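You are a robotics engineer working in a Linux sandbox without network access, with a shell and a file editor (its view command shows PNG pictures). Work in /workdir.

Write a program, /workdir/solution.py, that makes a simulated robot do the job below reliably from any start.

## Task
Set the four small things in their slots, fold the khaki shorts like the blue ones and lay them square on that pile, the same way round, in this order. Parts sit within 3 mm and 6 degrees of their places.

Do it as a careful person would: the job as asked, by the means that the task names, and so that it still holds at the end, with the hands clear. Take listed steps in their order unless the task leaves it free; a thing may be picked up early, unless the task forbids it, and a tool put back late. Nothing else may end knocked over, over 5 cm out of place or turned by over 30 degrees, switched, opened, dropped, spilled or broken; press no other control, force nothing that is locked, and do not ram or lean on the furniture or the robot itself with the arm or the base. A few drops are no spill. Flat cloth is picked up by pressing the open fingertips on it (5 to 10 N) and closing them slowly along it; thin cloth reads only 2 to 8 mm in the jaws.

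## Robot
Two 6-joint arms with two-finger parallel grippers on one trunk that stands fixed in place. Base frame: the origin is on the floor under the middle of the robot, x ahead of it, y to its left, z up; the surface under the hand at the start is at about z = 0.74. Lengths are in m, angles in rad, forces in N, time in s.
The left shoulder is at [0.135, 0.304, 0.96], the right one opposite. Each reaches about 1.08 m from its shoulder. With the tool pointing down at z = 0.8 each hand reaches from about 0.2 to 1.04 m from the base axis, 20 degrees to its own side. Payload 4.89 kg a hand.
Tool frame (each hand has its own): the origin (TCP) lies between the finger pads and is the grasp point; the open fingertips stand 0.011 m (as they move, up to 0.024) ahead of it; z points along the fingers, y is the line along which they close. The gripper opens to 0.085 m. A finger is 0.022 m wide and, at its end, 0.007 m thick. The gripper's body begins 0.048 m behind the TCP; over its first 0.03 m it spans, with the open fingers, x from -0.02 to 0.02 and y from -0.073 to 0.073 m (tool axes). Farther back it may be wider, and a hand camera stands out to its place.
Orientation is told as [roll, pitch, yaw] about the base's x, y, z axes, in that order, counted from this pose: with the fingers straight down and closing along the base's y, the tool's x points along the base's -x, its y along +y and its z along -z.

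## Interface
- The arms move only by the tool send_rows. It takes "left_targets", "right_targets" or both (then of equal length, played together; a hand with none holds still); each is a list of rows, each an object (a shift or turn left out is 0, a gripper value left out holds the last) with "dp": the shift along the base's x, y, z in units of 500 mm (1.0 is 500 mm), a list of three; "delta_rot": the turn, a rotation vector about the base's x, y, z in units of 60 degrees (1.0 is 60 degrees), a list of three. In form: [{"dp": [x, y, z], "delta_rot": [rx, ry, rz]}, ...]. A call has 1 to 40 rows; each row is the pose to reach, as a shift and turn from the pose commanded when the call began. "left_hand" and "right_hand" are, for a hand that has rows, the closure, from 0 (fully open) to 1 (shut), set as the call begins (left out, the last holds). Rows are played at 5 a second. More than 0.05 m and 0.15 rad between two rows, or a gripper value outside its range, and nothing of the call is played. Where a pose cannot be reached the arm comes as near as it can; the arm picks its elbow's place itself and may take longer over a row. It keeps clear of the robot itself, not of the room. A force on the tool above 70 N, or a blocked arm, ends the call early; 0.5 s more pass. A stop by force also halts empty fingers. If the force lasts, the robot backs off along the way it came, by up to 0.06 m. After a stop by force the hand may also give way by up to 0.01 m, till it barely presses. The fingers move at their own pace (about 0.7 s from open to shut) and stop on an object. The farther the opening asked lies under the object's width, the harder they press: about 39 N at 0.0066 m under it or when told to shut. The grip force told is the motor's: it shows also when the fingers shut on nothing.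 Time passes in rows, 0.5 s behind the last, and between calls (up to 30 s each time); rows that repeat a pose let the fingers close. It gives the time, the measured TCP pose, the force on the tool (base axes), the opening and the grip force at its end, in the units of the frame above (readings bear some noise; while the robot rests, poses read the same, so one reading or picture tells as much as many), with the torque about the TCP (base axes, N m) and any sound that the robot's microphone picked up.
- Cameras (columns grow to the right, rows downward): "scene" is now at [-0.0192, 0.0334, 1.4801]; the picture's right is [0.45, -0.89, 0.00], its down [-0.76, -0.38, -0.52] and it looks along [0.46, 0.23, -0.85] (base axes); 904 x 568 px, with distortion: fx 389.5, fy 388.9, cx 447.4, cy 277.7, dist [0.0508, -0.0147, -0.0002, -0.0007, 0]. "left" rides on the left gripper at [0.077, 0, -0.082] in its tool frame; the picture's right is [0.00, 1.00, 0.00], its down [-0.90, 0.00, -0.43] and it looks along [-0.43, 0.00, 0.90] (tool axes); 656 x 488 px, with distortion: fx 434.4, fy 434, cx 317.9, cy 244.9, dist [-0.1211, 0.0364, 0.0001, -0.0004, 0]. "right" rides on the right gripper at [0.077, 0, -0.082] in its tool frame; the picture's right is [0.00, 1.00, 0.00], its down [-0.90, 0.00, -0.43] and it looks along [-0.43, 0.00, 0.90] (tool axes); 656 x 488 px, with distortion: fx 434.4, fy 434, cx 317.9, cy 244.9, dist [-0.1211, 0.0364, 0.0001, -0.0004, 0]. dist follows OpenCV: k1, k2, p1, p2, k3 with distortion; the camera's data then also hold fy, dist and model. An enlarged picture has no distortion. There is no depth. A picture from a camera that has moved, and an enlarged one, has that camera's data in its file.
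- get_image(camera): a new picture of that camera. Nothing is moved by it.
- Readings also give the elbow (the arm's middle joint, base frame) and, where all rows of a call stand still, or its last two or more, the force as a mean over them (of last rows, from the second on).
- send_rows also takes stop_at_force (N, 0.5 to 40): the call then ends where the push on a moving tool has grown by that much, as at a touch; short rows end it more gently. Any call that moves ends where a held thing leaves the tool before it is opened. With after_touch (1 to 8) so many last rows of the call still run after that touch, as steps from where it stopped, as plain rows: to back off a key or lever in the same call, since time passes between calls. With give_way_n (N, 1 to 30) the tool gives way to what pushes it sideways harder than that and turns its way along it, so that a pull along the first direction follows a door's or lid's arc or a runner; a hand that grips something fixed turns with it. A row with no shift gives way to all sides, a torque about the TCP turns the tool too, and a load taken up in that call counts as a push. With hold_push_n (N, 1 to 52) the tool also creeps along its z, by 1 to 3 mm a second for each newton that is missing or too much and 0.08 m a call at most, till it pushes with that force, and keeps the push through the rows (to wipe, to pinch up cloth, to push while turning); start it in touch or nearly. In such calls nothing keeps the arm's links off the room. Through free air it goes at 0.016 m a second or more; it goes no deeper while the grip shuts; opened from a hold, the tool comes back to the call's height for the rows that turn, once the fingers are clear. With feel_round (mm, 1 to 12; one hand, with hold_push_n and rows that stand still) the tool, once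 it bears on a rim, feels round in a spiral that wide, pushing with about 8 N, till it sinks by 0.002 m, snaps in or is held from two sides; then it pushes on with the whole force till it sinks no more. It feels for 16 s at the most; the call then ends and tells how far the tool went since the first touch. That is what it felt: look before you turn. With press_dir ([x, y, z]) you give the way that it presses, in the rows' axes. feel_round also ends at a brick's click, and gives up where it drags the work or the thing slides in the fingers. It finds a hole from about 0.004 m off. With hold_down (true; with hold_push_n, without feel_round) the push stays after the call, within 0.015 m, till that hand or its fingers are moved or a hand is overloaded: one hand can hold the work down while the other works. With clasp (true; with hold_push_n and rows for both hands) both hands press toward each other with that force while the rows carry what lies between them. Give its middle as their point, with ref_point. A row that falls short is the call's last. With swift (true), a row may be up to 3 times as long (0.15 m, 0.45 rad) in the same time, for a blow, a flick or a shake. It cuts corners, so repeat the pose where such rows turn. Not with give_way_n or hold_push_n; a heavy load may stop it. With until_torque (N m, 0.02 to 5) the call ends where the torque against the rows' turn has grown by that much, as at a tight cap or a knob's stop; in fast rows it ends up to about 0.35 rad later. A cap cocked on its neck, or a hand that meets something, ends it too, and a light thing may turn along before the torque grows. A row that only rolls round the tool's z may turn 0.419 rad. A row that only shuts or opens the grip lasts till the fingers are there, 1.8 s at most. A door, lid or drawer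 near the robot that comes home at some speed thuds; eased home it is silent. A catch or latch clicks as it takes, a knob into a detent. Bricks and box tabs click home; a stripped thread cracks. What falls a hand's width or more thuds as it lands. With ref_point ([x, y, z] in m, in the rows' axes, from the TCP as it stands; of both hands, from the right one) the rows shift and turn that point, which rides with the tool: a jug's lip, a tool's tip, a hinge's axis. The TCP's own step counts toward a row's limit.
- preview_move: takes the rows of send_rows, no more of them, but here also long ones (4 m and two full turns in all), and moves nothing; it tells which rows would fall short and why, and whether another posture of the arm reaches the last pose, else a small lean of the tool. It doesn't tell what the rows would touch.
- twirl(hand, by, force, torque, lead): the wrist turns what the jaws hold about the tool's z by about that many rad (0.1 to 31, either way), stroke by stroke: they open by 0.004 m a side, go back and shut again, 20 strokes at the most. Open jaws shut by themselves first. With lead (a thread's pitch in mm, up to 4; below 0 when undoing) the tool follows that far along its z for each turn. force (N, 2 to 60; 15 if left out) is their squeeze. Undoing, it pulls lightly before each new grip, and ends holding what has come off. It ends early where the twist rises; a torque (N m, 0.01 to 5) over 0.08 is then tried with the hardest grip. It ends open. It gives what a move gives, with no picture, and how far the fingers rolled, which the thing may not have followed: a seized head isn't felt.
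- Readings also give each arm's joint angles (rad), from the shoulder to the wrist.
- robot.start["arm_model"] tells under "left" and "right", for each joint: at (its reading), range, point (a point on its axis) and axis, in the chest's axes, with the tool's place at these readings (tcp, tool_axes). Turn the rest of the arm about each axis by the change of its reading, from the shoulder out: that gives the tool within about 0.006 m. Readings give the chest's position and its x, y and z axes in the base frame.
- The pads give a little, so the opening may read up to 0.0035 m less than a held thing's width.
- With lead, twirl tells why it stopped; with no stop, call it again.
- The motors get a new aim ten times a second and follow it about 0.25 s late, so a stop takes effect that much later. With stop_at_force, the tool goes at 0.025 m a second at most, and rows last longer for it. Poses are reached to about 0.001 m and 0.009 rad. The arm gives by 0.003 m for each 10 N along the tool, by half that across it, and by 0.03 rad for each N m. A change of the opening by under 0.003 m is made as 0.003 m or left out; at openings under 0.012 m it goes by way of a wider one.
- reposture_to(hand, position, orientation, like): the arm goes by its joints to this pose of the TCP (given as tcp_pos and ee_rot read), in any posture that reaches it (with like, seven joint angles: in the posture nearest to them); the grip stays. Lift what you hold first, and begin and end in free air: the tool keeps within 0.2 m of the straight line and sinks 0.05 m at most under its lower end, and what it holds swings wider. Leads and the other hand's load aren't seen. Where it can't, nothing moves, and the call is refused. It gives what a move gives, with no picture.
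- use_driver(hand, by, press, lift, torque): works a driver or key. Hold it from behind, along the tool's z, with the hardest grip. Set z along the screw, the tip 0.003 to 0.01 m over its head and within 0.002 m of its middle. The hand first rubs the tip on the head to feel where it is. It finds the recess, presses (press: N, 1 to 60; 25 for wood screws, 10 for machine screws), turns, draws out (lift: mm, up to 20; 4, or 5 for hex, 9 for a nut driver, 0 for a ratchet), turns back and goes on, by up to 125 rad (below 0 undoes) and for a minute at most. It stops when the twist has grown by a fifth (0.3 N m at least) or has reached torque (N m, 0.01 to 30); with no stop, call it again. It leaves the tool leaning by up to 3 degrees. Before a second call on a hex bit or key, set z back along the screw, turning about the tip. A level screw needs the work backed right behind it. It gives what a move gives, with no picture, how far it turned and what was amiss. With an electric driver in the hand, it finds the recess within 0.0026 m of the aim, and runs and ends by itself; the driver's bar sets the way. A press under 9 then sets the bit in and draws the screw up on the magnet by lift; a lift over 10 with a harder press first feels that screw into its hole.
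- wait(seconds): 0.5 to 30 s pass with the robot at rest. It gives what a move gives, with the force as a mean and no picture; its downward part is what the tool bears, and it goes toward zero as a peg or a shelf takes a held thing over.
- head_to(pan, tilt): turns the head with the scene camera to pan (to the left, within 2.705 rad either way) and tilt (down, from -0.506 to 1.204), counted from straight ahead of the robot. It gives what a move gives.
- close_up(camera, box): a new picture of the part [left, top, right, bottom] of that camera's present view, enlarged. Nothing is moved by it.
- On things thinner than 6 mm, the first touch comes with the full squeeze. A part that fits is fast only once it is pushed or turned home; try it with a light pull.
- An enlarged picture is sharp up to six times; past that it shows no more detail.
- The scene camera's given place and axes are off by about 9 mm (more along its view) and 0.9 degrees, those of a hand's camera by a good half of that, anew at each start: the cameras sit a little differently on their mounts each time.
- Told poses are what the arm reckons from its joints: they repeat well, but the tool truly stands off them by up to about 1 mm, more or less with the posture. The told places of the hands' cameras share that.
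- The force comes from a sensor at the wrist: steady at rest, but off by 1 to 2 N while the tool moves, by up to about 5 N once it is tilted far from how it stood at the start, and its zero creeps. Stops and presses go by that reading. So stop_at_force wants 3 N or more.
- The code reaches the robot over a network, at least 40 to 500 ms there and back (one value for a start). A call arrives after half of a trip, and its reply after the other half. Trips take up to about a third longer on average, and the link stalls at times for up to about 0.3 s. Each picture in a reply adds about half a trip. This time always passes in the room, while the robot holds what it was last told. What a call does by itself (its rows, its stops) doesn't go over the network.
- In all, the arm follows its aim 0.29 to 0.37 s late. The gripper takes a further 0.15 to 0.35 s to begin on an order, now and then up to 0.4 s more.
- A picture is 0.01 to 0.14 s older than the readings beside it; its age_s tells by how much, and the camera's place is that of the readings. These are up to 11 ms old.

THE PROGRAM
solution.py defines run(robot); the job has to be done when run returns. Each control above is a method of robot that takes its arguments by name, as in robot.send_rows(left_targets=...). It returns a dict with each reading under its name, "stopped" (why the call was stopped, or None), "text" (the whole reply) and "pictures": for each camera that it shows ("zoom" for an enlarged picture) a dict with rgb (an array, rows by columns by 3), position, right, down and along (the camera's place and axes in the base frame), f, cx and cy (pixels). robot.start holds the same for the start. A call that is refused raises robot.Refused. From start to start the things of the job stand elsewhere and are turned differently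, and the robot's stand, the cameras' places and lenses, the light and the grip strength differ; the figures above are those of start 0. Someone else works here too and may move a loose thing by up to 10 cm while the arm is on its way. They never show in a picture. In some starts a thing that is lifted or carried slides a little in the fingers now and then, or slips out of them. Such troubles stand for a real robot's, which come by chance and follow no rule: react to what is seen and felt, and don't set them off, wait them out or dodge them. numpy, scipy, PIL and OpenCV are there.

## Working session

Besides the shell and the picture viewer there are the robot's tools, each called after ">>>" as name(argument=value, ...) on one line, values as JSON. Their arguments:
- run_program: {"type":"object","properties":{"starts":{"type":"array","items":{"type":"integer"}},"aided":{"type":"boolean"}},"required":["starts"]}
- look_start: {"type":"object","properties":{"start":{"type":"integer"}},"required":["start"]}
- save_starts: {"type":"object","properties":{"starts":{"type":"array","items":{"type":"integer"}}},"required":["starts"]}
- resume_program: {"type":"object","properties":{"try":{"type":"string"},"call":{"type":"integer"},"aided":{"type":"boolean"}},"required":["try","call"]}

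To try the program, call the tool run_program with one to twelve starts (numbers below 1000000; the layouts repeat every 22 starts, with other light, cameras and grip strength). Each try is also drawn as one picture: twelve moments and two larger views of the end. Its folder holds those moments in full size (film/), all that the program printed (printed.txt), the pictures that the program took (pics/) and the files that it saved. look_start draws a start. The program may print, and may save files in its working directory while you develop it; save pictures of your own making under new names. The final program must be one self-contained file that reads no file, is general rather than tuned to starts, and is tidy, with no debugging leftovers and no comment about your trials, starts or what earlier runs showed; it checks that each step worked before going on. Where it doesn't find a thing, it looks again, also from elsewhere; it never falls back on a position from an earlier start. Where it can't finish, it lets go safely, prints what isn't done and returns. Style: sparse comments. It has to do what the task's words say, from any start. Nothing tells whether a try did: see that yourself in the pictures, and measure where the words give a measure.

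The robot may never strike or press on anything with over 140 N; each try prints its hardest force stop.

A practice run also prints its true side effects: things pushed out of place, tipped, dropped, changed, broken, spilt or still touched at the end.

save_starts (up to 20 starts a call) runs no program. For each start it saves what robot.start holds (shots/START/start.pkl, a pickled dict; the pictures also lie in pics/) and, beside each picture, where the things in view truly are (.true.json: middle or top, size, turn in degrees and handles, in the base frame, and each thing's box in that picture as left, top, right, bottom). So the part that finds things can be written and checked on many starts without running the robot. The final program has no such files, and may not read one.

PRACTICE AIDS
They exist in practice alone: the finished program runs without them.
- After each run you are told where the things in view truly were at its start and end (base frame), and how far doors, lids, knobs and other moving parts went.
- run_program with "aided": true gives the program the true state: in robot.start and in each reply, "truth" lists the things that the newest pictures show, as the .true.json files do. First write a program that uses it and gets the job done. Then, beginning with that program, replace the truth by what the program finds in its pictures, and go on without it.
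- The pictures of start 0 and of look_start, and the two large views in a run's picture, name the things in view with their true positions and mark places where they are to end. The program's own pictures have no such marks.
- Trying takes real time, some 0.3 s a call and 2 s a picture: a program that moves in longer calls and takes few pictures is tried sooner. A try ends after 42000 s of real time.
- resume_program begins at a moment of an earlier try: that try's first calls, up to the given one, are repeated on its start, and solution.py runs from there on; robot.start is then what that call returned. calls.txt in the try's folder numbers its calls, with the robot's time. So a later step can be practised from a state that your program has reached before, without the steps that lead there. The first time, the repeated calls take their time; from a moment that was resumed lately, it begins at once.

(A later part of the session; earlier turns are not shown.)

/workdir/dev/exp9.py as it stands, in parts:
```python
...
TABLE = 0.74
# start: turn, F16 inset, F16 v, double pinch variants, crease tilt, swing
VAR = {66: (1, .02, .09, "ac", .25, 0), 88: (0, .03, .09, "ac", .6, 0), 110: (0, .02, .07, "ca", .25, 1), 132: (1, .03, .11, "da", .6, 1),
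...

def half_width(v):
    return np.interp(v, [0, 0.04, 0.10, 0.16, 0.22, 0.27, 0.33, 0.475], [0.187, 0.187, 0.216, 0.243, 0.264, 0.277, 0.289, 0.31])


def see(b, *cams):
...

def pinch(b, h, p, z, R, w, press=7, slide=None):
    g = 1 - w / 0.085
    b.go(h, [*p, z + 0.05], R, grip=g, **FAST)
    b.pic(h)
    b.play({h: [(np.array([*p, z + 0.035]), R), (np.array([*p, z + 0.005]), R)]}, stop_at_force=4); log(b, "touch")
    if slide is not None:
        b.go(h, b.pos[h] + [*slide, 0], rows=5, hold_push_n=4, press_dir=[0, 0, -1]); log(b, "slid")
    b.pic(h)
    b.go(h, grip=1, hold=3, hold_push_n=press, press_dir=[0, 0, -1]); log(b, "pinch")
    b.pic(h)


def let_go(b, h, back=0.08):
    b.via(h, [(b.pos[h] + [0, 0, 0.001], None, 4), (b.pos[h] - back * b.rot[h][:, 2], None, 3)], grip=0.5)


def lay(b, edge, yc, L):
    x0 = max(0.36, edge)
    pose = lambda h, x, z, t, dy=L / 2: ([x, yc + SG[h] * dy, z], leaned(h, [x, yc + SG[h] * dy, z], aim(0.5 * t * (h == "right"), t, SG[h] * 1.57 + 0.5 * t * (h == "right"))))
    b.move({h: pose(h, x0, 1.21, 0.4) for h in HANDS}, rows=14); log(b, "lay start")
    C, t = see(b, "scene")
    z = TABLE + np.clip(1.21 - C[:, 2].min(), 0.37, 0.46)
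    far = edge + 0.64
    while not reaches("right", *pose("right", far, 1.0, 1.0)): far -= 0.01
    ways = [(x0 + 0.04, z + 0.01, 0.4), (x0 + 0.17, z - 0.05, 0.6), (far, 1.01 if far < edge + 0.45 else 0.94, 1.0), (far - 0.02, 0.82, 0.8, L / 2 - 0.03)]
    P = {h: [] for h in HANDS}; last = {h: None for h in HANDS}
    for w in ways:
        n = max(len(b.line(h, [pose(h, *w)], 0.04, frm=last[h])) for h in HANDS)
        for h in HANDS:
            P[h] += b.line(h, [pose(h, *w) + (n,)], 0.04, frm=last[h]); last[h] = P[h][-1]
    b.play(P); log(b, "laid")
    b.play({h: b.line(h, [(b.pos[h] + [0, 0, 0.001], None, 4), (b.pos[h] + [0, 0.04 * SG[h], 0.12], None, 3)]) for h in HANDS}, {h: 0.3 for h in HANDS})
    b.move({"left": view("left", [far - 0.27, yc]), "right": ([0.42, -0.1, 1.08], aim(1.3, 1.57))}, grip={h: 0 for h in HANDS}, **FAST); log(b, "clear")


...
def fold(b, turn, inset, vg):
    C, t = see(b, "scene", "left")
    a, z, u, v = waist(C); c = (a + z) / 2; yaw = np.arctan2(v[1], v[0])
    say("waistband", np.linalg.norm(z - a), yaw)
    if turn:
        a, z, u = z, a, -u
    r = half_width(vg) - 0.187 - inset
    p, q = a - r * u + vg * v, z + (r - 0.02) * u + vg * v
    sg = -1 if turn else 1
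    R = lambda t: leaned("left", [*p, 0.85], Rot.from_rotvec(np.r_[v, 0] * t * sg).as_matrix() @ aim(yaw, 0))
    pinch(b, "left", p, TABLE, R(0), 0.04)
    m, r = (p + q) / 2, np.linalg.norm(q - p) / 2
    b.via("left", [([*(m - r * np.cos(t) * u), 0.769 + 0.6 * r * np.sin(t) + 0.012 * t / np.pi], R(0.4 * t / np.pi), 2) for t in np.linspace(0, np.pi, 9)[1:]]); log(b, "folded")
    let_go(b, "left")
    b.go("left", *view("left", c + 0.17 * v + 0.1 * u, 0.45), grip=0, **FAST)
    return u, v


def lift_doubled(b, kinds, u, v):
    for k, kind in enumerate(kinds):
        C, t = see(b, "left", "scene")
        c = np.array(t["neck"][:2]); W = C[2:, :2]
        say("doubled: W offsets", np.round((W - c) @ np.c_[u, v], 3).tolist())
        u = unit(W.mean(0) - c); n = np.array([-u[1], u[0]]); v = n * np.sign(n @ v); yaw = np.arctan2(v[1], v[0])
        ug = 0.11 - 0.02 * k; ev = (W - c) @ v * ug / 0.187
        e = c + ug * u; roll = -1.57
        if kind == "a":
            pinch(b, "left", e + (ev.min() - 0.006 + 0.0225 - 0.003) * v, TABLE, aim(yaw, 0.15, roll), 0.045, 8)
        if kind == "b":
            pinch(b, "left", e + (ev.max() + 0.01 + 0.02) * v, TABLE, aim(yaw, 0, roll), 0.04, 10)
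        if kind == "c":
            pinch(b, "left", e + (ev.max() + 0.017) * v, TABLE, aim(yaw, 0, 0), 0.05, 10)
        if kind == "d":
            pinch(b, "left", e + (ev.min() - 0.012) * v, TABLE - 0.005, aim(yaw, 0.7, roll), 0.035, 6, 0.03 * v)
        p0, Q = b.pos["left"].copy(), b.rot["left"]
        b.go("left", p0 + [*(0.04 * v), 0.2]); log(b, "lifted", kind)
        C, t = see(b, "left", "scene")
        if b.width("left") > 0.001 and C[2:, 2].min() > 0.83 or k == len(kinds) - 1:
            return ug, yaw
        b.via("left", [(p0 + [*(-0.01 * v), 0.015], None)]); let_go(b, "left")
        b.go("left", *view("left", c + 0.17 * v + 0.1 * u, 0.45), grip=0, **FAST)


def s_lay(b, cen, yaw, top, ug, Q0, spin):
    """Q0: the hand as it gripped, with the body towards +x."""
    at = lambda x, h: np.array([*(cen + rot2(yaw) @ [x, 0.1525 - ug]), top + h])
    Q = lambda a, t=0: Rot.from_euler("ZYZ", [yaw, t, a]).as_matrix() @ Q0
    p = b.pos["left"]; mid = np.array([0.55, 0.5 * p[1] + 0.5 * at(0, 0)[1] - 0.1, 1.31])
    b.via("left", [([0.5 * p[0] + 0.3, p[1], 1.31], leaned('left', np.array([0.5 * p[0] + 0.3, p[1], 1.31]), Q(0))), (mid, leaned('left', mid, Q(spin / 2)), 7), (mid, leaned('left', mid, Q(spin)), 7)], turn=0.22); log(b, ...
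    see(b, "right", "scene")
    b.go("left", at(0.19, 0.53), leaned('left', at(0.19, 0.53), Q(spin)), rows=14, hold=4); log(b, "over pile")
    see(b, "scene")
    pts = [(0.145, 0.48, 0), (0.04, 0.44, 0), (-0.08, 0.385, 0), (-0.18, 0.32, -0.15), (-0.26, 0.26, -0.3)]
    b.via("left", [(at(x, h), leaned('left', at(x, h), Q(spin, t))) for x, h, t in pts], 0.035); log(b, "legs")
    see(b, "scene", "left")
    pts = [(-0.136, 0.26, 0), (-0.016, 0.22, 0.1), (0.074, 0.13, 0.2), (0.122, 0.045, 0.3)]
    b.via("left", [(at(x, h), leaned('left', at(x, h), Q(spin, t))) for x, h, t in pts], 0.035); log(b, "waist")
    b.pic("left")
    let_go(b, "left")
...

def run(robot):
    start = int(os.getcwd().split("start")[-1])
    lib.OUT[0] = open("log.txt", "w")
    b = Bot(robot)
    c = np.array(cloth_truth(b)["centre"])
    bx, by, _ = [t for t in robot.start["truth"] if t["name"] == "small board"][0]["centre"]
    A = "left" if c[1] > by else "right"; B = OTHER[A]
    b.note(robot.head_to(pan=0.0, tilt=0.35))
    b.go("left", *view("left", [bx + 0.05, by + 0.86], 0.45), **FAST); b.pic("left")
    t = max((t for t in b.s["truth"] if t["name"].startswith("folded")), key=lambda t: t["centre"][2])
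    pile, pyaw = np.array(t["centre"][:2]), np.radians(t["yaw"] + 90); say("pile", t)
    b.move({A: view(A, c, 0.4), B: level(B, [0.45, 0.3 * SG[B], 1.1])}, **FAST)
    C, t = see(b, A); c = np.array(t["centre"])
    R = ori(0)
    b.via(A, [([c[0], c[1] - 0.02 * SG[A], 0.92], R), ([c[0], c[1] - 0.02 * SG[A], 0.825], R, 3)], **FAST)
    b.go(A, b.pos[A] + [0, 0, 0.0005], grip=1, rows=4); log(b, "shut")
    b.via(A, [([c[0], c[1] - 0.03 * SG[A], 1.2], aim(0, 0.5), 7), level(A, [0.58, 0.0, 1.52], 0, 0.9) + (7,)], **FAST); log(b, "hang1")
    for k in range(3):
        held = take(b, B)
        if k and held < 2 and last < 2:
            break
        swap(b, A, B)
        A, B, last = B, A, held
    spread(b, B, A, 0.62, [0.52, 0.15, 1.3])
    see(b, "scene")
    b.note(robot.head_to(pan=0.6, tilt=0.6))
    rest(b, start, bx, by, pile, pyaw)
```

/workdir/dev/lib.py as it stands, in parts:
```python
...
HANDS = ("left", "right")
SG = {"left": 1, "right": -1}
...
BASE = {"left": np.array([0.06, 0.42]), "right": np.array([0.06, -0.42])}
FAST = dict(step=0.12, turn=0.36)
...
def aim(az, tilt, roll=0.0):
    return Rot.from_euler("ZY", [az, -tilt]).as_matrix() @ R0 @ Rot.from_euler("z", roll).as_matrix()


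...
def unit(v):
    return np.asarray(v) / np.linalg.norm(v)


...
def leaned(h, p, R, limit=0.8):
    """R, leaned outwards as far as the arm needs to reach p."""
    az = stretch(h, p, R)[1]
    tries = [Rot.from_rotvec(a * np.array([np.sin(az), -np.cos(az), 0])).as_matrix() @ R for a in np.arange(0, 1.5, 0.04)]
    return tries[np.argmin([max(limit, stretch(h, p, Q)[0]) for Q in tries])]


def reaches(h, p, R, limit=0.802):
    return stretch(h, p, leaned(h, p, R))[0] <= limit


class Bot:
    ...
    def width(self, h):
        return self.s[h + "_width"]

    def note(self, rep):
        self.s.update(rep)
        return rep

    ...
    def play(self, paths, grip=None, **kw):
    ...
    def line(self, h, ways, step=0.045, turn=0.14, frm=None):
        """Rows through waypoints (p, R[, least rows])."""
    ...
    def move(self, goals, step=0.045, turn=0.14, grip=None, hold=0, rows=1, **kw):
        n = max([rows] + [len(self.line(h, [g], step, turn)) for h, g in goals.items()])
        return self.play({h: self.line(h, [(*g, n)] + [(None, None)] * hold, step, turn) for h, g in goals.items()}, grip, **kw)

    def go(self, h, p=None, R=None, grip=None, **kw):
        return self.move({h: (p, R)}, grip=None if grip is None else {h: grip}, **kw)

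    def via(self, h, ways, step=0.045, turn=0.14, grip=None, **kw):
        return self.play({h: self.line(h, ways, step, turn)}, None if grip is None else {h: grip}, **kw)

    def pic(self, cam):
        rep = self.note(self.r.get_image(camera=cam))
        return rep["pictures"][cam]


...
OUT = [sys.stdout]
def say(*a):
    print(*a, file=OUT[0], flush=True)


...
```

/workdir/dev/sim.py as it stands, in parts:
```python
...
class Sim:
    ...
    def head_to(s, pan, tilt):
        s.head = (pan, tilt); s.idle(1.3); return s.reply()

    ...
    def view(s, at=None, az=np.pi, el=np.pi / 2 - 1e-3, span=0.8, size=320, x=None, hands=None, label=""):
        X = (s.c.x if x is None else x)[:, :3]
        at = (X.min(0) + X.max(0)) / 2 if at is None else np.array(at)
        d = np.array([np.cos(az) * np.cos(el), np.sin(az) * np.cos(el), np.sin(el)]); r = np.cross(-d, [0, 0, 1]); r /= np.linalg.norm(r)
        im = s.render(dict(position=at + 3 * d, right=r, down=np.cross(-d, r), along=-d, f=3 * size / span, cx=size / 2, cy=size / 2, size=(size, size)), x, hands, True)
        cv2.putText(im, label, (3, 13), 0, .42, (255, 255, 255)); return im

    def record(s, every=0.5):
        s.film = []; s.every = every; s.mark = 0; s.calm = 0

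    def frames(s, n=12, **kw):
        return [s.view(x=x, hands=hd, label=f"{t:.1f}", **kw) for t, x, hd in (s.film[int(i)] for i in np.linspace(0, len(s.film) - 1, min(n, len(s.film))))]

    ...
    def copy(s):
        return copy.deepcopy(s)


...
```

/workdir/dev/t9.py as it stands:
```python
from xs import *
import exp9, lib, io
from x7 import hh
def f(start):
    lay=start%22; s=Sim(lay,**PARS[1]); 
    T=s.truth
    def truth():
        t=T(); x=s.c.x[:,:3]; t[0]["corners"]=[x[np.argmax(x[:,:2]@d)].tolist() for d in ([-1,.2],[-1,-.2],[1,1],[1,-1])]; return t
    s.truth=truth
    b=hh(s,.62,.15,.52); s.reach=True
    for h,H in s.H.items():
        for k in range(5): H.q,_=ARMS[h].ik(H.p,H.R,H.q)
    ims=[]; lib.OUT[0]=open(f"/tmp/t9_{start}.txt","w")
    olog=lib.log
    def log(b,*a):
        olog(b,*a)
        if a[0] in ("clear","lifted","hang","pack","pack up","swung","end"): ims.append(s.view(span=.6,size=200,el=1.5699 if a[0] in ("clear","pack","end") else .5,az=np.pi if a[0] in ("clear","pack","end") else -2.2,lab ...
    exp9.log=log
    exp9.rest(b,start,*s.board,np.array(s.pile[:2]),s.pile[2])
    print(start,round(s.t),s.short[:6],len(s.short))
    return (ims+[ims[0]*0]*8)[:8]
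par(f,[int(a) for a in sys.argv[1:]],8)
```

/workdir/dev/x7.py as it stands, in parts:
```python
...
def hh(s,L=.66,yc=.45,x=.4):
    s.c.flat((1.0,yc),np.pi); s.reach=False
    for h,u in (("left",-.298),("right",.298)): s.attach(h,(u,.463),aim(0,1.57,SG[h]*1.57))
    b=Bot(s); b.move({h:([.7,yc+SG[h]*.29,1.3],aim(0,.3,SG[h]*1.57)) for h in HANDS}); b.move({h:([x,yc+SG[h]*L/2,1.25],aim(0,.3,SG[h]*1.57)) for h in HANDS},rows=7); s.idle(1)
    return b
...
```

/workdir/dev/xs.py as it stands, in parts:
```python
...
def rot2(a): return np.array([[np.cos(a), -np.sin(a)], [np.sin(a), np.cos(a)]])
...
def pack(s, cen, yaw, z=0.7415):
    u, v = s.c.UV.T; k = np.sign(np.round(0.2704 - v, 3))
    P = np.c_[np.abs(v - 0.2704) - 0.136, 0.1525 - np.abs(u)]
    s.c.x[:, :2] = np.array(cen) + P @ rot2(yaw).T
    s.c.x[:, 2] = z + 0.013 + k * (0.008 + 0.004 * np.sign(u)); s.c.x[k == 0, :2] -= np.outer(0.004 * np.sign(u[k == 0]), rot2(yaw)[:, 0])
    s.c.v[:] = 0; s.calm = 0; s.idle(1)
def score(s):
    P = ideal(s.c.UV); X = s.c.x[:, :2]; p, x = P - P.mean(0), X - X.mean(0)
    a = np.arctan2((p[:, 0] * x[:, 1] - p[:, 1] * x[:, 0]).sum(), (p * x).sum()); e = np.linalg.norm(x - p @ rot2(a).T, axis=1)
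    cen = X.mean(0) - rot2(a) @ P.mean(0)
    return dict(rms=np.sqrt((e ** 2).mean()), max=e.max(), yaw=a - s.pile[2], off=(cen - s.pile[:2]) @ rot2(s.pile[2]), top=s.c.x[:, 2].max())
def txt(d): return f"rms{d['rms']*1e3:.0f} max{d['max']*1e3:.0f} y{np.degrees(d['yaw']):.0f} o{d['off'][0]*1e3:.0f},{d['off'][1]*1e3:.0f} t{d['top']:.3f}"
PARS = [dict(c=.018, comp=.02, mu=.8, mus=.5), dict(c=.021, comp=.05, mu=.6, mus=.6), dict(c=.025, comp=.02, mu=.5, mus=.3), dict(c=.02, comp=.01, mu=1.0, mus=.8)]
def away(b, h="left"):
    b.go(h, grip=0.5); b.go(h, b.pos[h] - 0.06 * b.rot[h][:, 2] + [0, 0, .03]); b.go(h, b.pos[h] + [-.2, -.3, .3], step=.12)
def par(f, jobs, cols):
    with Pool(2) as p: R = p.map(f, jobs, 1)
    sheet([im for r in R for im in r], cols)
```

View /workdir/pics/m.png

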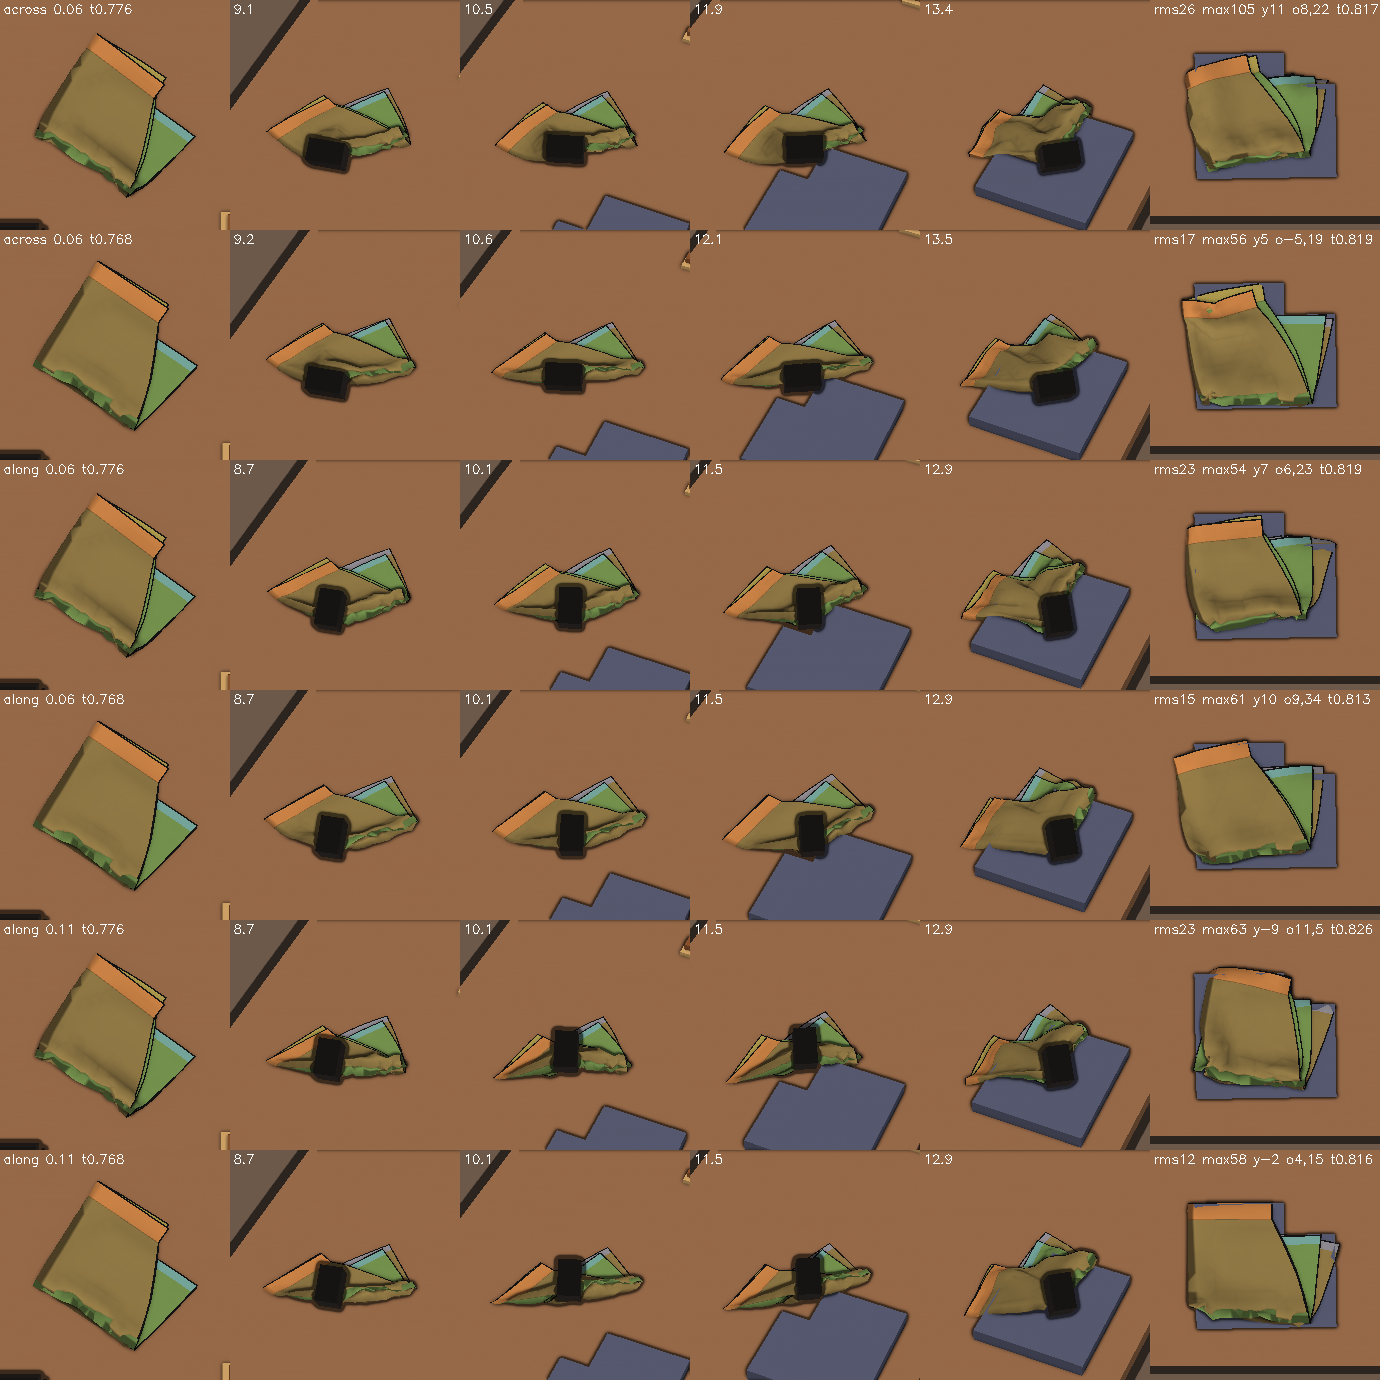

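```bash
cd /workdir/dev
cat > x11.py <<'E'
from xs import *
def f(job):
    P,kind,tl=job; S=230
    s=Sim(0,reach=False,res=(12,15,9),**P); px,py,_=s.pile; s.H["right"].p=s.H["right"].cp=np.array([0,-1,1.])
    yaw0=0; cen=np.array([.74,.36]); pack(s,cen,yaw0); ims=[]
    b=Bot(s); hd=2.31
    d=rot2(yaw0+hd)[:,0]; K=s.c.x[np.argmax(s.c.x[:,:2]@d),:2]
    roll={"across":0,"along":-1.57}[kind]; w=.06
    p=K-.022*d; R=aim(yaw0+hd+np.pi,.2*(kind=="along"),roll)
    b.go("left",[*p,.83],R,grip=1-w/.085,**FAST); b.go("left",[*p,.75],stop_at_force=4); b.go("left",grip=1,hold=3,hold_push_n=8)
    p0=b.pos["left"].copy(); e=rot2(hd)[:,0]; end=np.array([px-.136,py+.1525])-.022*e
    at=lambda a,h:np.array([*(end-a*e),.772+h])
    b.go("left",p0+[*(-.1*d),.42],aim(hd+np.pi,tl,roll),step=.03); b.go("left",at(.62,.42),rows=14,hold=4)
    ims+=[s.view(el=.2,az=hd,span=.5,size=S),s.view(el=.2,az=hd-1.57,span=.5,size=S)]
    s.record(.1); b.via("left",[(at(.55,.33),None),(at(.38,.2),None),(at(.15,.1),aim(hd+np.pi,.6,roll)),(at(0,.04),None)],.035); ims+=s.frames(5,el=.8,az=2.0,span=.55,size=S)[1:4]
    away(b); ims+=[s.view(span=.5,size=S,at=(px,py,.78),label=txt(score(s)))]
    return ims
par(f,[(P,k,l) for k,l in (("along",0),("along",.9)) for P in PARS[:3]],6)
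E
time python3 x11.py
```

```text
real	0m44.347s
user	1m24.027s
sys	0m0.114s
```

View /workdir/pics/m.png

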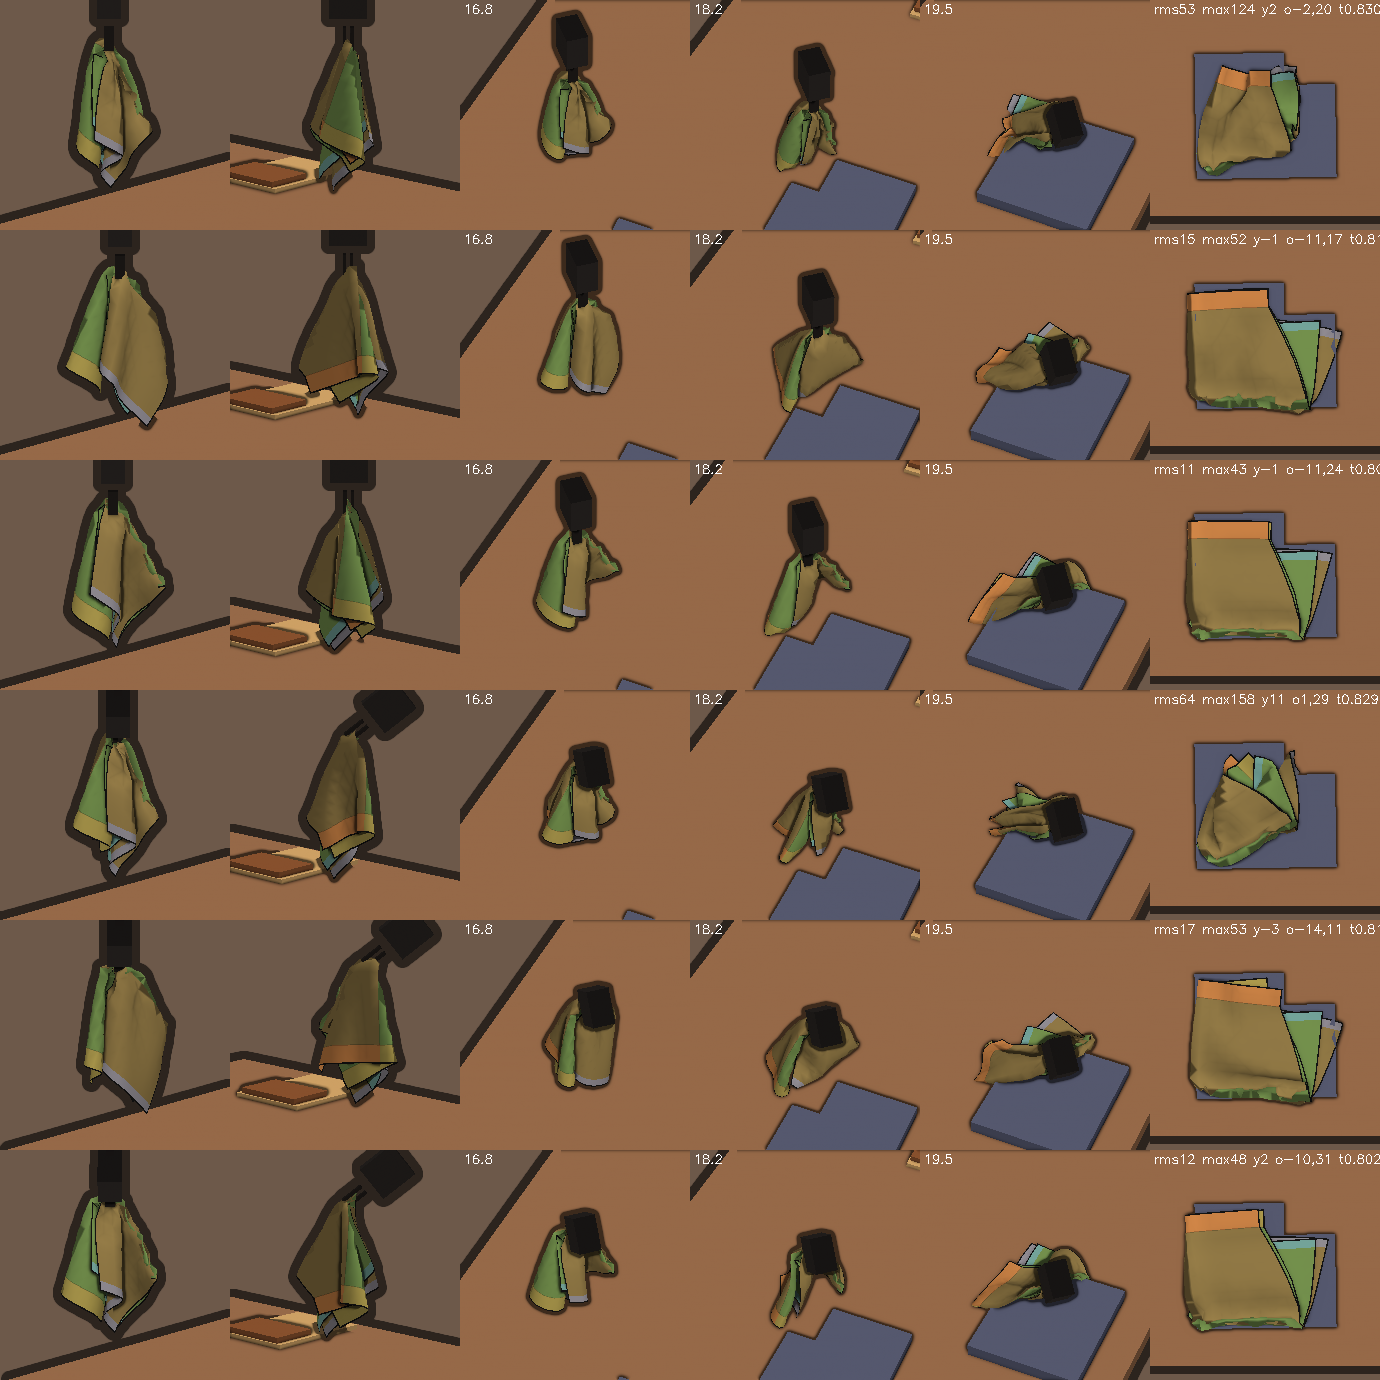

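```bash
cd /workdir/dev
python3 - <<'E'
s=open('exp9.py').read()
a=s.index("# start: turn"); z=s.index("def half_width")
s=s[:a]+'''# start: F16 inset, F16 v, W pinch variants, site, K pinch, lift (0 = full hang)
VAR = {66: (.02, .09, "agb", "free", "along", .10), 88: (.03, .09, "bag", "free", "across", .10), 110: (.02, .07, "gab", "free", "along", .07), 132: (.03, .11, "abg", "strip", "along", 0),
       6: (.03, .09, "gab", "free", "along", .13), 17: (.02, .11, "agb", "strip", "across", 0), 14: (.02, .09, "agb", "strip", "along", 0), 9: (.025, .07, "bga", "free", "across", .07), 7: (.025, .09, "agb", "free", "along", .10),
       5: (.02, .09, "agb", "strip", "along", 0), 12: (.03, .09, "gab", "strip", "along", 0), 15: (.025, .09, "agb", "strip", "across", 0)}
HD = 2.31


'''+s[z:]
a=s.index("def pinch("); z=s.index("def let_go")
s=s[:a]+'''def pinch(b, G, w, press=7):
    """G: hand -> (xy, surface z, R)."""
    g = 1 - w / 0.085
    b.move({h: ([*p, z + 0.065], R) for h, (p, z, R) in G.items()}, grip={h: g for h in G}, **FAST)
    b.move({h: ([*p, z + 0.04], R) for h, (p, z, R) in G.items()})
    for h, (p, z, R) in G.items():
        b.go(h, [*p, z + 0.005], stop_at_force=4); log(b, "touch", h)
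        b.pic(h)
        b.go(h, grip=1, hold=3, hold_push_n=press, press_dir=[0, 0, -1]); log(b, "pinch", h)
        b.pic(h)


'''+s[z:]
s=s.replace('''def let_go(b, h, back=0.08):
    b.via(h, [(b.pos[h] + [0, 0, 0.001], None, 4), (b.pos[h] - back * b.rot[h][:, 2], None, 3)], grip=0.5)''','''def let_go(b, *hands, back=0.08):
    b.play({h: b.line(h, [(b.pos[h] + [0, 0, 0.001], None, 4), (b.pos[h] - back * b.rot[h][:, 2], None, 3)]) for h in hands}, {h: 0.5 for h in hands})


def together(b, ways, step=0.04, turn=0.14):
    P = {h: [] for h in HANDS}
    for w in ways:
        last = {h: P[h][-1] if P[h] else None for h in HANDS}
        n = max(len(b.line(h, [w[h]], step, turn, frm=last[h])) for h in HANDS)
        for h in HANDS:
            P[h] += b.line(h, [(*w[h][:2], n)], step, turn, frm=last[h])
    b.play(P)''')
s=s.replace('''pinch(b, "left", p, TABLE, R(0), 0.04)''','''pinch(b, {"left": (p, TABLE, R(0))}, 0.04)''')
s=s.replace('''([0.42, -0.1, 1.08], aim(1.3, 1.57))''','''([0.45, -0.05, 1.05], aim(0.9, 1.0))''')
a=s.index("def lift_doubled"); z=s.index("def run(")
s=s[:a]+'''def lift_doubled(b, kinds, u, v):
    for k, kind in enumerate(kinds):
        C, t = see(b, "left", "scene")
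        c = np.array(t["neck"][:2]); W = C[2:, :2]
        say("doubled: W offsets", np.round((W - c) @ np.c_[u, v], 3).tolist())
        u = unit(W.mean(0) - c); n = np.array([-u[1], u[0]]); v = n * np.sign(n @ v); yaw = np.arctan2(v[1], v[0])
        ev, eu = (W - c) @ v, (W - c) @ u
        def lean(h, p, R):
            return p, TABLE, leaned(h, [*p, 0.81], R)
        G = {"left": lean("left", c + 0.018 * u + 0.0135 * v, aim(yaw, 0.17, 1.57))}
        if kind == "a":
            G["right"] = lean("right", c + (eu.min() - 0.016) * u + (ev.mean() + 0.0135) * v, aim(yaw, 0.15, -1.57))
        if kind == "b":
            G["right"] = lean("right", c + (eu.min() - 0.016) * u + (ev.max() + 0.027) * v, aim(yaw, 0, -1.57))
        if kind == "g":
            G["right"] = lean("right", c + (eu.min() - 0.013) * u + (ev.mean() + 0.013) * v, aim(yaw + 0.7, 0.15, -1.57))
        pinch(b, G, 0.045, 8)
        p0 = {h: b.pos[h].copy() for h in HANDS}
        b.move({h: (p0[h] + [*(0.03 * v), 0.13], leaned(h, p0[h] + [*(0.03 * v), 0.13], b.rot[h])) for h in HANDS}); log(b, "lifted", kind)
        C, t = see(b, "right", "left", "scene")
        if min(b.width(h) for h in HANDS) > 0.001 and C[2:, 2].min() > 0.84 or k == len(kinds) - 1:
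            return np.linalg.norm((p0["left"] - p0["right"])[:2]), 0.7 * (kind == "g")
        b.move({h: (p0[h] + [*(-0.015 * v), 0.012], None) for h in HANDS}); let_go(b, *HANDS)
        b.move({"left": view("left", c + 0.17 * v + 0.1 * u, 0.45), "right": ([0.45, -0.05, 1.05], aim(0.9, 1.0))}, grip={h: 0 for h in HANDS}, **FAST)


def s_lay(b, K, yaw, sep, skew):
    def pose(x, z, t=0.0, K=K, yaw=yaw):
        out = {}
        for h in HANDS:
            p = np.array([*(K + rot2(yaw) @ [x, -0.018 - sep * (h == "right")]), TABLE + z])
            out[h] = (p, leaned(h, p, aim(yaw, t) @ Rot.from_euler("z", SG[h] * 1.57 - skew * (h == "right")).as_matrix()))
        return out
    p = b.pos["left"][:2]; up = np.array([min(p[0] + 0.1, 0.66), min(p[1], 0.42)])
    together(b, [pose(0, 0.33, 0, 0.5 * (p + up), 0), pose(0, 0.53, 0, up, 0)]); log(b, "hang")
    see(b, "scene")
    b.note(b.r.head_to(pan=float(np.arctan2(K[1] - 0.1, K[0])), tilt=0.6))
    b.move(pose(0.3, 0.51), rows=14, hold=4); log(b, "over site")
    see(b, "scene")
    together(b, [pose(x, z, t) for x, z, t in ((0.26, 0.465, 0), (0.165, 0.43, 0), (0.05, 0.375, 0), (-0.04, 0.315, -0.15), (-0.11, 0.26, -0.3))], 0.035); log(b, "legs")
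    see(b, "scene")
    together(b, [pose(x, z, t) for x, z, t in ((0, 0.255, 0), (0.11, 0.21, 0), (0.195, 0.125, 0), (0.24, 0.045, 0))], 0.035); log(b, "waist")
    let_go(b, *HANDS)
    cen = K + rot2(yaw) @ [0.136, -0.15]
    b.move({"left": view("left", cen, 0.42), "right": ([0.3, -0.75, 1.1], aim(-0.6, 0))}, grip={h: 0 for h in HANDS}, **FAST); log(b, "pack", K, yaw)


def carry(b, K0, yaw0, pile, pyaw, kind, lift):
    C, t = see(b, "scene", "left")
    d = rot2(yaw0 + HD)[:, 0]; e = rot2(pyaw + HD)[:, 0]
    K = np.array(t["corners"])[:, :2]; K = K[np.argmax(K @ d)]
    say("K", K, "nominal", K0)
    if np.linalg.norm(K - K0) > 0.07: K = K0
    roll = -1.57 * (kind == "along"); inset = 0.02
    p = K - inset * d
    R = lambda p, tg, t: leaned("left", p, aim(np.arctan2(-tg[1], -tg[0]), t, roll))
    pinch(b, {"left": (p, TABLE, R([*p, 0.81], d, 0.2 * (kind == "along")))}, 0.06, 8)
    p0 = b.pos["left"].copy(); end = pile + rot2(pyaw) @ [-0.136, 0.1525] - (inset + 0.005) * e
    def inside(p):
        while not reaches("left", p, aim(0, 0)):
            p = p - [*(0.004 * unit(p[:2] - BASE["left"])), 0]
        return p
    if lift:
        ell = 0.24; ax = p0[:2] - ell * d; B = np.array([ax, ax + 0.25 * d, end - (ell + 0.22) * e, end - ell * e]); path = []
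        for t in np.linspace(0, 1, 25)[1:]:
            q = (1 - t) ** 3 * B[0] + 3 * (1 - t) ** 2 * t * B[1] + 3 * (1 - t) * t * t * B[2] + t ** 3 * B[3]
            tg = unit((1 - t) ** 2 * (B[1] - B[0]) + 2 * (1 - t) * t * (B[2] - B[1]) + t * t * (B[3] - B[2]))
            p = np.array([*(q + ell * tg), np.interp(t, [0, 0.15, 0.7, 1], [0.775, 0.772 + lift, 0.772 + lift, 0.812])])
            path.append((p, R(p, tg, 0.6)))
        parts = [path[:10], path[10:17], path[17:]]
    else:
        at = lambda a, h: inside(np.array([*(end - a * e), 0.772 + h]))
        p = inside(p0 + [*(-0.05 * d), 0.42])
        b.go("left", p, R(p, d, 0.2), step=0.035); log(b, "pack up"); see(b, "scene")
        b.go("left", at(0.6, 0.42), R(at(0.6, 0.42), e, 0.2), rows=14, hold=4); see(b, "scene")
        path = [(at(a, h), R(at(a, h), e, t)) for a, h, t in ((0.53, 0.33, 0.2), (0.45, 0.255, 0.3), (0.37, 0.2, 0.4), (0.26, 0.14, 0.5), (0.15, 0.1, 0.6), (0.07, 0.07, 0.6), (0, 0.04, 0.6))]
        parts = [path[:4], path[4:]]
    b.note(b.r.head_to(pan=0.8, tilt=0.7))
    for part in parts:
        b.via("left", part, 0.035, 0.14); log(b, "drag"); see(b, "left", "scene")
    let_go(b, "left")
    b.go("left", *view("left", pile, 0.42), grip=0, **FAST); log(b, "end")
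    see(b, "scene", "left")
    p = pile + [-0.1, -0.4]
    b.go("left", [*p, 0.93], aim(1.3, 0.8), **FAST); b.pic("left")


def rest(b, start, bx, by, pile, pyaw):
    inset, vg, kinds, site, kkind, lift = VAR[start]
    lay(b, bx - 0.185, by + 0.39, 0.62)
    u, v = fold(b, 0, inset, vg)
    sep, skew = lift_doubled(b, kinds, u, v)
    K, yaw = (np.array([bx + 0.315, by + 0.375]), -0.785) if site == "free" else (np.array([max(0.5, bx - 0.16), by - 0.135]), 0.0)
    s_lay(b, K, yaw, np.clip(sep, 0.14, 0.16), skew)
    carry(b, K, yaw, pile, pyaw, kkind, lift)


'''+s[z:]
open('exp10.py','w').write(s)
t=open('t9.py').read().replace('exp9','exp10').replace('("clear","lifted","hang","pack","pack up","swung","end")','("clear","lifted","hang","legs","pack","drag","end")').replace("([-1,.2],[-1,-.2],[1,1],[1,-1])","([-1,1],[0,1],[1,1],[1,-1])").replace("PARS[1])","PARS[1],res=(12,15,9))")
t=t.replace("return (ims+[ims[0]*0]*8)[:8]","return (ims[:7]+[ims[0]*0]*8)[:7]+ims[-1:]")
open('t10.py','w').write(t)
E
time python3 t10.py 66 6 14 9 5 12
```

```text
real	3m10.048s
user	5m24.042s
sys	0m1.707s
```

View /workdir/pics/m.png

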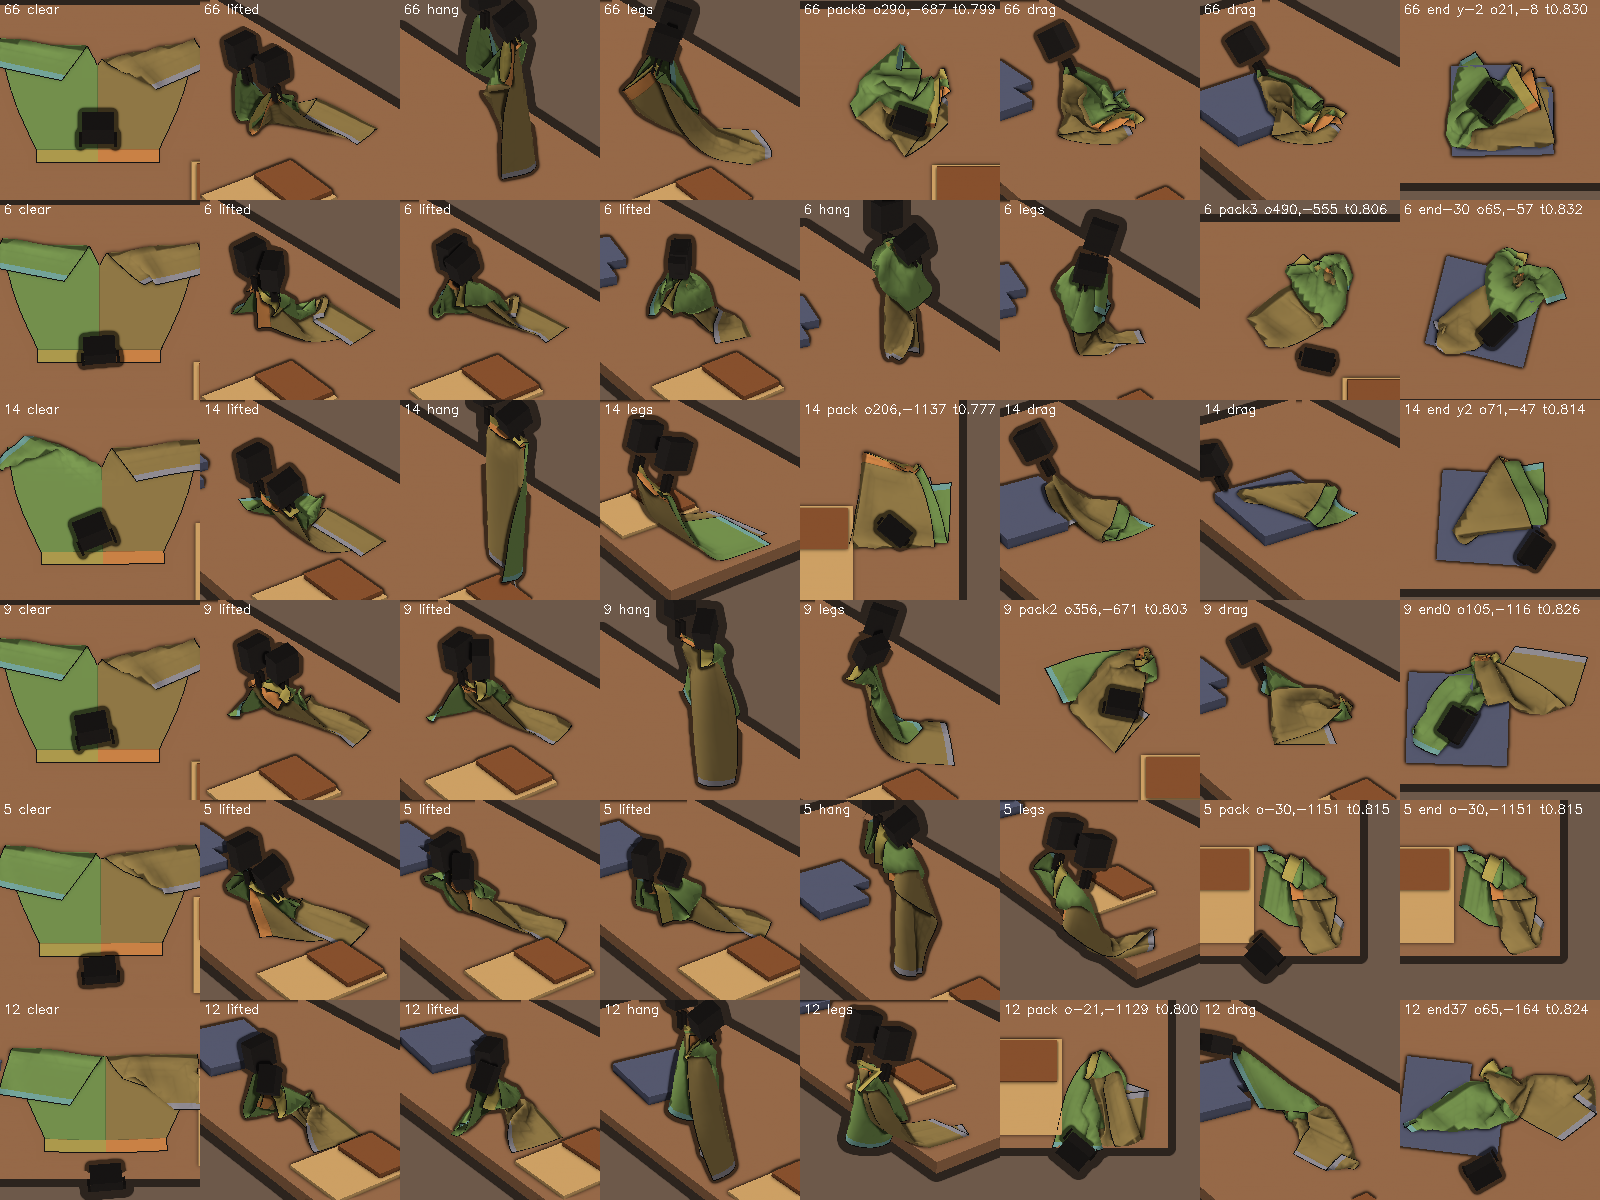

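```bash
grep -E "^\[|doubled|^K" /tmp/t9_12.txt | cut -c1-150
```

```text
[10.0|132] lay start | L [0.66, 0.78, 1.21] [0.0, 0.0, 0.0] 0.004 R [0.66, 0.16, 1.21] [0.0, 0.0, 0.0] 0.004 
[14.3|134] laid | L [0.94, 0.75, 0.82] [0.0, 0.0, 0.0] 0.004 R [0.94, 0.19, 0.82] [0.0, 0.0, 0.0] 0.004 
[18.3|136] clear | L [0.673, 0.469, 1.134] [0.0, 0.0, 0.0] 0.085 R [0.45, -0.05, 1.05] [0.0, 0.0, 0.0] 0.085 
[23.1|136] touch left | L [0.832, 0.651, 0.765] [0, 0, 4] 0.04 R [0.45, -0.05, 1.05] [0.0, 0.0, 0.0] 0.085 stopped in row 1 (left hand): the force on 
[24.9|137] pinch left | L [0.832, 0.651, 0.767] [0, 0, 7] 0.0088 R [0.45, -0.05, 1.05] [0.0, 0.0, 0.0] 0.085 
[29.2|140] folded | L [0.834, 0.308, 0.781] [0.0, 0.0, 0.0] 0.0088 R [0.45, -0.05, 1.05] [0.0, 0.0, 0.0] 0.085 
doubled: W offsets [[0.146, -0.004], [0.096, 0.007]]
[37.2|141] touch left | L [0.75, 0.433, 0.769] [0, 0, 4] 0.045 R [0.751, 0.368, 0.78] [0.0, 0.0, 0.0] 0.045 stopped in row 1 (left hand): the force on
[39.1|142] pinch left | L [0.75, 0.433, 0.771] [0, 0, 8] 0.009 R [0.751, 0.368, 0.78] [0.0, 0.0, 0.0] 0.045 
[40.1|143] touch right | L [0.75, 0.433, 0.771] [0, 0, 8] 0.009 R [0.751, 0.368, 0.78] [0, 0, 4] 0.045 stopped in row 1 (right hand): the force on the
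[42.0|145] pinch right | L [0.75, 0.433, 0.771] [0, 0, 8] 0.009 R [0.748, 0.366, 0.784] [0, 0, 8] 0.009 
[43.6|146] lifted g | L [0.78, 0.434, 0.901] [0.0, 0.0, 0.0] 0.009 R [0.778, 0.366, 0.914] [0.0, 0.0, 0.0] 0.009 
doubled: W offsets [[0.013, 0.057], [0.113, 0.004]]
[54.4|150] touch left | L [0.737, 0.375, 0.772] [0, 0, 4] 0.045 R [0.738, 0.373, 0.78] [0.0, 0.0, 0.0] 0.045 stopped in row 1 (left hand): the force o
[56.2|151] pinch left | L [0.737, 0.375, 0.774] [0, 0, 8] 0.009 R [0.738, 0.373, 0.78] [0.0, 0.0, 0.0] 0.045 
[57.3|152] touch right | L [0.737, 0.375, 0.774] [0, 0, 8] 0.009 R [0.738, 0.373, 0.78] [0, 0, 4] 0.045 stopped in row 1 (right hand): the force on th
[59.2|154] pinch right | L [0.737, 0.375, 0.774] [0, 0, 8] 0.009 R [0.735, 0.37, 0.784] [0, 0, 8] 0.009 
[60.8|155] lifted a | L [0.764, 0.388, 0.904] [0.0, 0.0, 0.0] 0.009 R [0.762, 0.384, 0.914] [0.0, 0.0, 0.0] 0.009 
[64.8|159] hang | L [0.66, 0.37, 1.27] [0.0, 0.0, 0.0] 0.009 R [0.66, 0.23, 1.27] [0.0, 0.0, 0.0] 0.009 
[70.8|163] over site | L [0.983, -0.072, 1.25] [0.0, 0.0, 0.0] 0.009 R [0.985, -0.213, 1.25] [0.0, 0.0, 0.0] 0.009 
[75.4|166] legs | L [0.575, -0.073, 1.0] [0.0, 0.0, 0.0] 0.009 R [0.575, -0.213, 1.0] [0.0, 0.0, 0.0] 0.009 
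[79.5|170] waist | L [0.925, -0.073, 0.785] [0.0, 0.0, 0.0] 0.009 R [0.925, -0.213, 0.785] [0.0, 0.0, 0.0] 0.009 
[83.9|172] pack [ 0.685 -0.055] 0.0 | L [0.686, -0.094, 1.002] [0.0, 0.0, 0.0] 0.085 R [0.3, -0.75, 1.1] [0.0, 0.0, 0.0] 0.085 
K [0.66082562 0.00175991] nominal [ 0.685 -0.055]
[88.6|172] touch left | L [0.674, -0.013, 0.766] [0, 0, 4] 0.06 R [0.3, -0.75, 1.1] [0.0, 0.0, 0.0] 0.085 stopped in row 1 (left hand): the force on t
[90.5|173] pinch left | L [0.674, -0.012, 0.771] [0, 0, 8] 0.009 R [0.3, -0.75, 1.1] [0.0, 0.0, 0.0] 0.085 
[94.1|176] pack up | L [0.707, -0.049, 1.191] [0.0, 0.0, 0.0] 0.009 R [0.3, -0.75, 1.1] [0.0, 0.0, 0.0] 0.085 
[104.5|184] drag | L [1.018, 0.878, 0.912] [0.0, 0.0, 0.0] 0.009 R [0.3, -0.75, 1.1] [0.0, 0.0, 0.0] 0.085 
[107.8|187] drag | L [0.868, 1.09, 0.812] [0.0, 0.0, 0.0] 0.009 R [0.3, -0.75, 1.1] [0.0, 0.0, 0.0] 0.085 
[111.9|189] end | L [0.818, 0.855, 1.002] [0.0, 0.0, 0.0] 0.085 R [0.3, -0.75, 1.1] [0.0, 0.0, 0.0] 0.085 
```

```bash
cd /workdir/dev && cat > x12.py <<'E'
from xs import *
import exp10 as E, lib
from x7 import hh
def f(job):
    lay,P=job; s=Sim(lay,res=(12,15,9),**P); lib.OUT[0]=open("/dev/null","w"); S=230
    b=hh(s,.62,.15,.52); E.lay(b,s.board[0]-.185,s.board[1]+.39,.62); s.record(.1)
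    E.fold(b,0,.02,.09); m=s.c.marks
    return s.frames(10,el=.6,span=.6,size=S)[2:8]+[s.view(span=.6,size=S,hands={"left":(np.zeros(3),np.eye(3),0)},label=str(np.round((s.c.x[[m['W0'],m['W1']]]-s.c.x[m['C']])[:,:2]*1e3).ravel()))]
par(f,[(l,P) for l in (0,12) for P in PARS[:2]],7)
E
time python3 x12.py
```

```text
real	0m29.983s
user	0m57.621s
sys	0m0.286s
```

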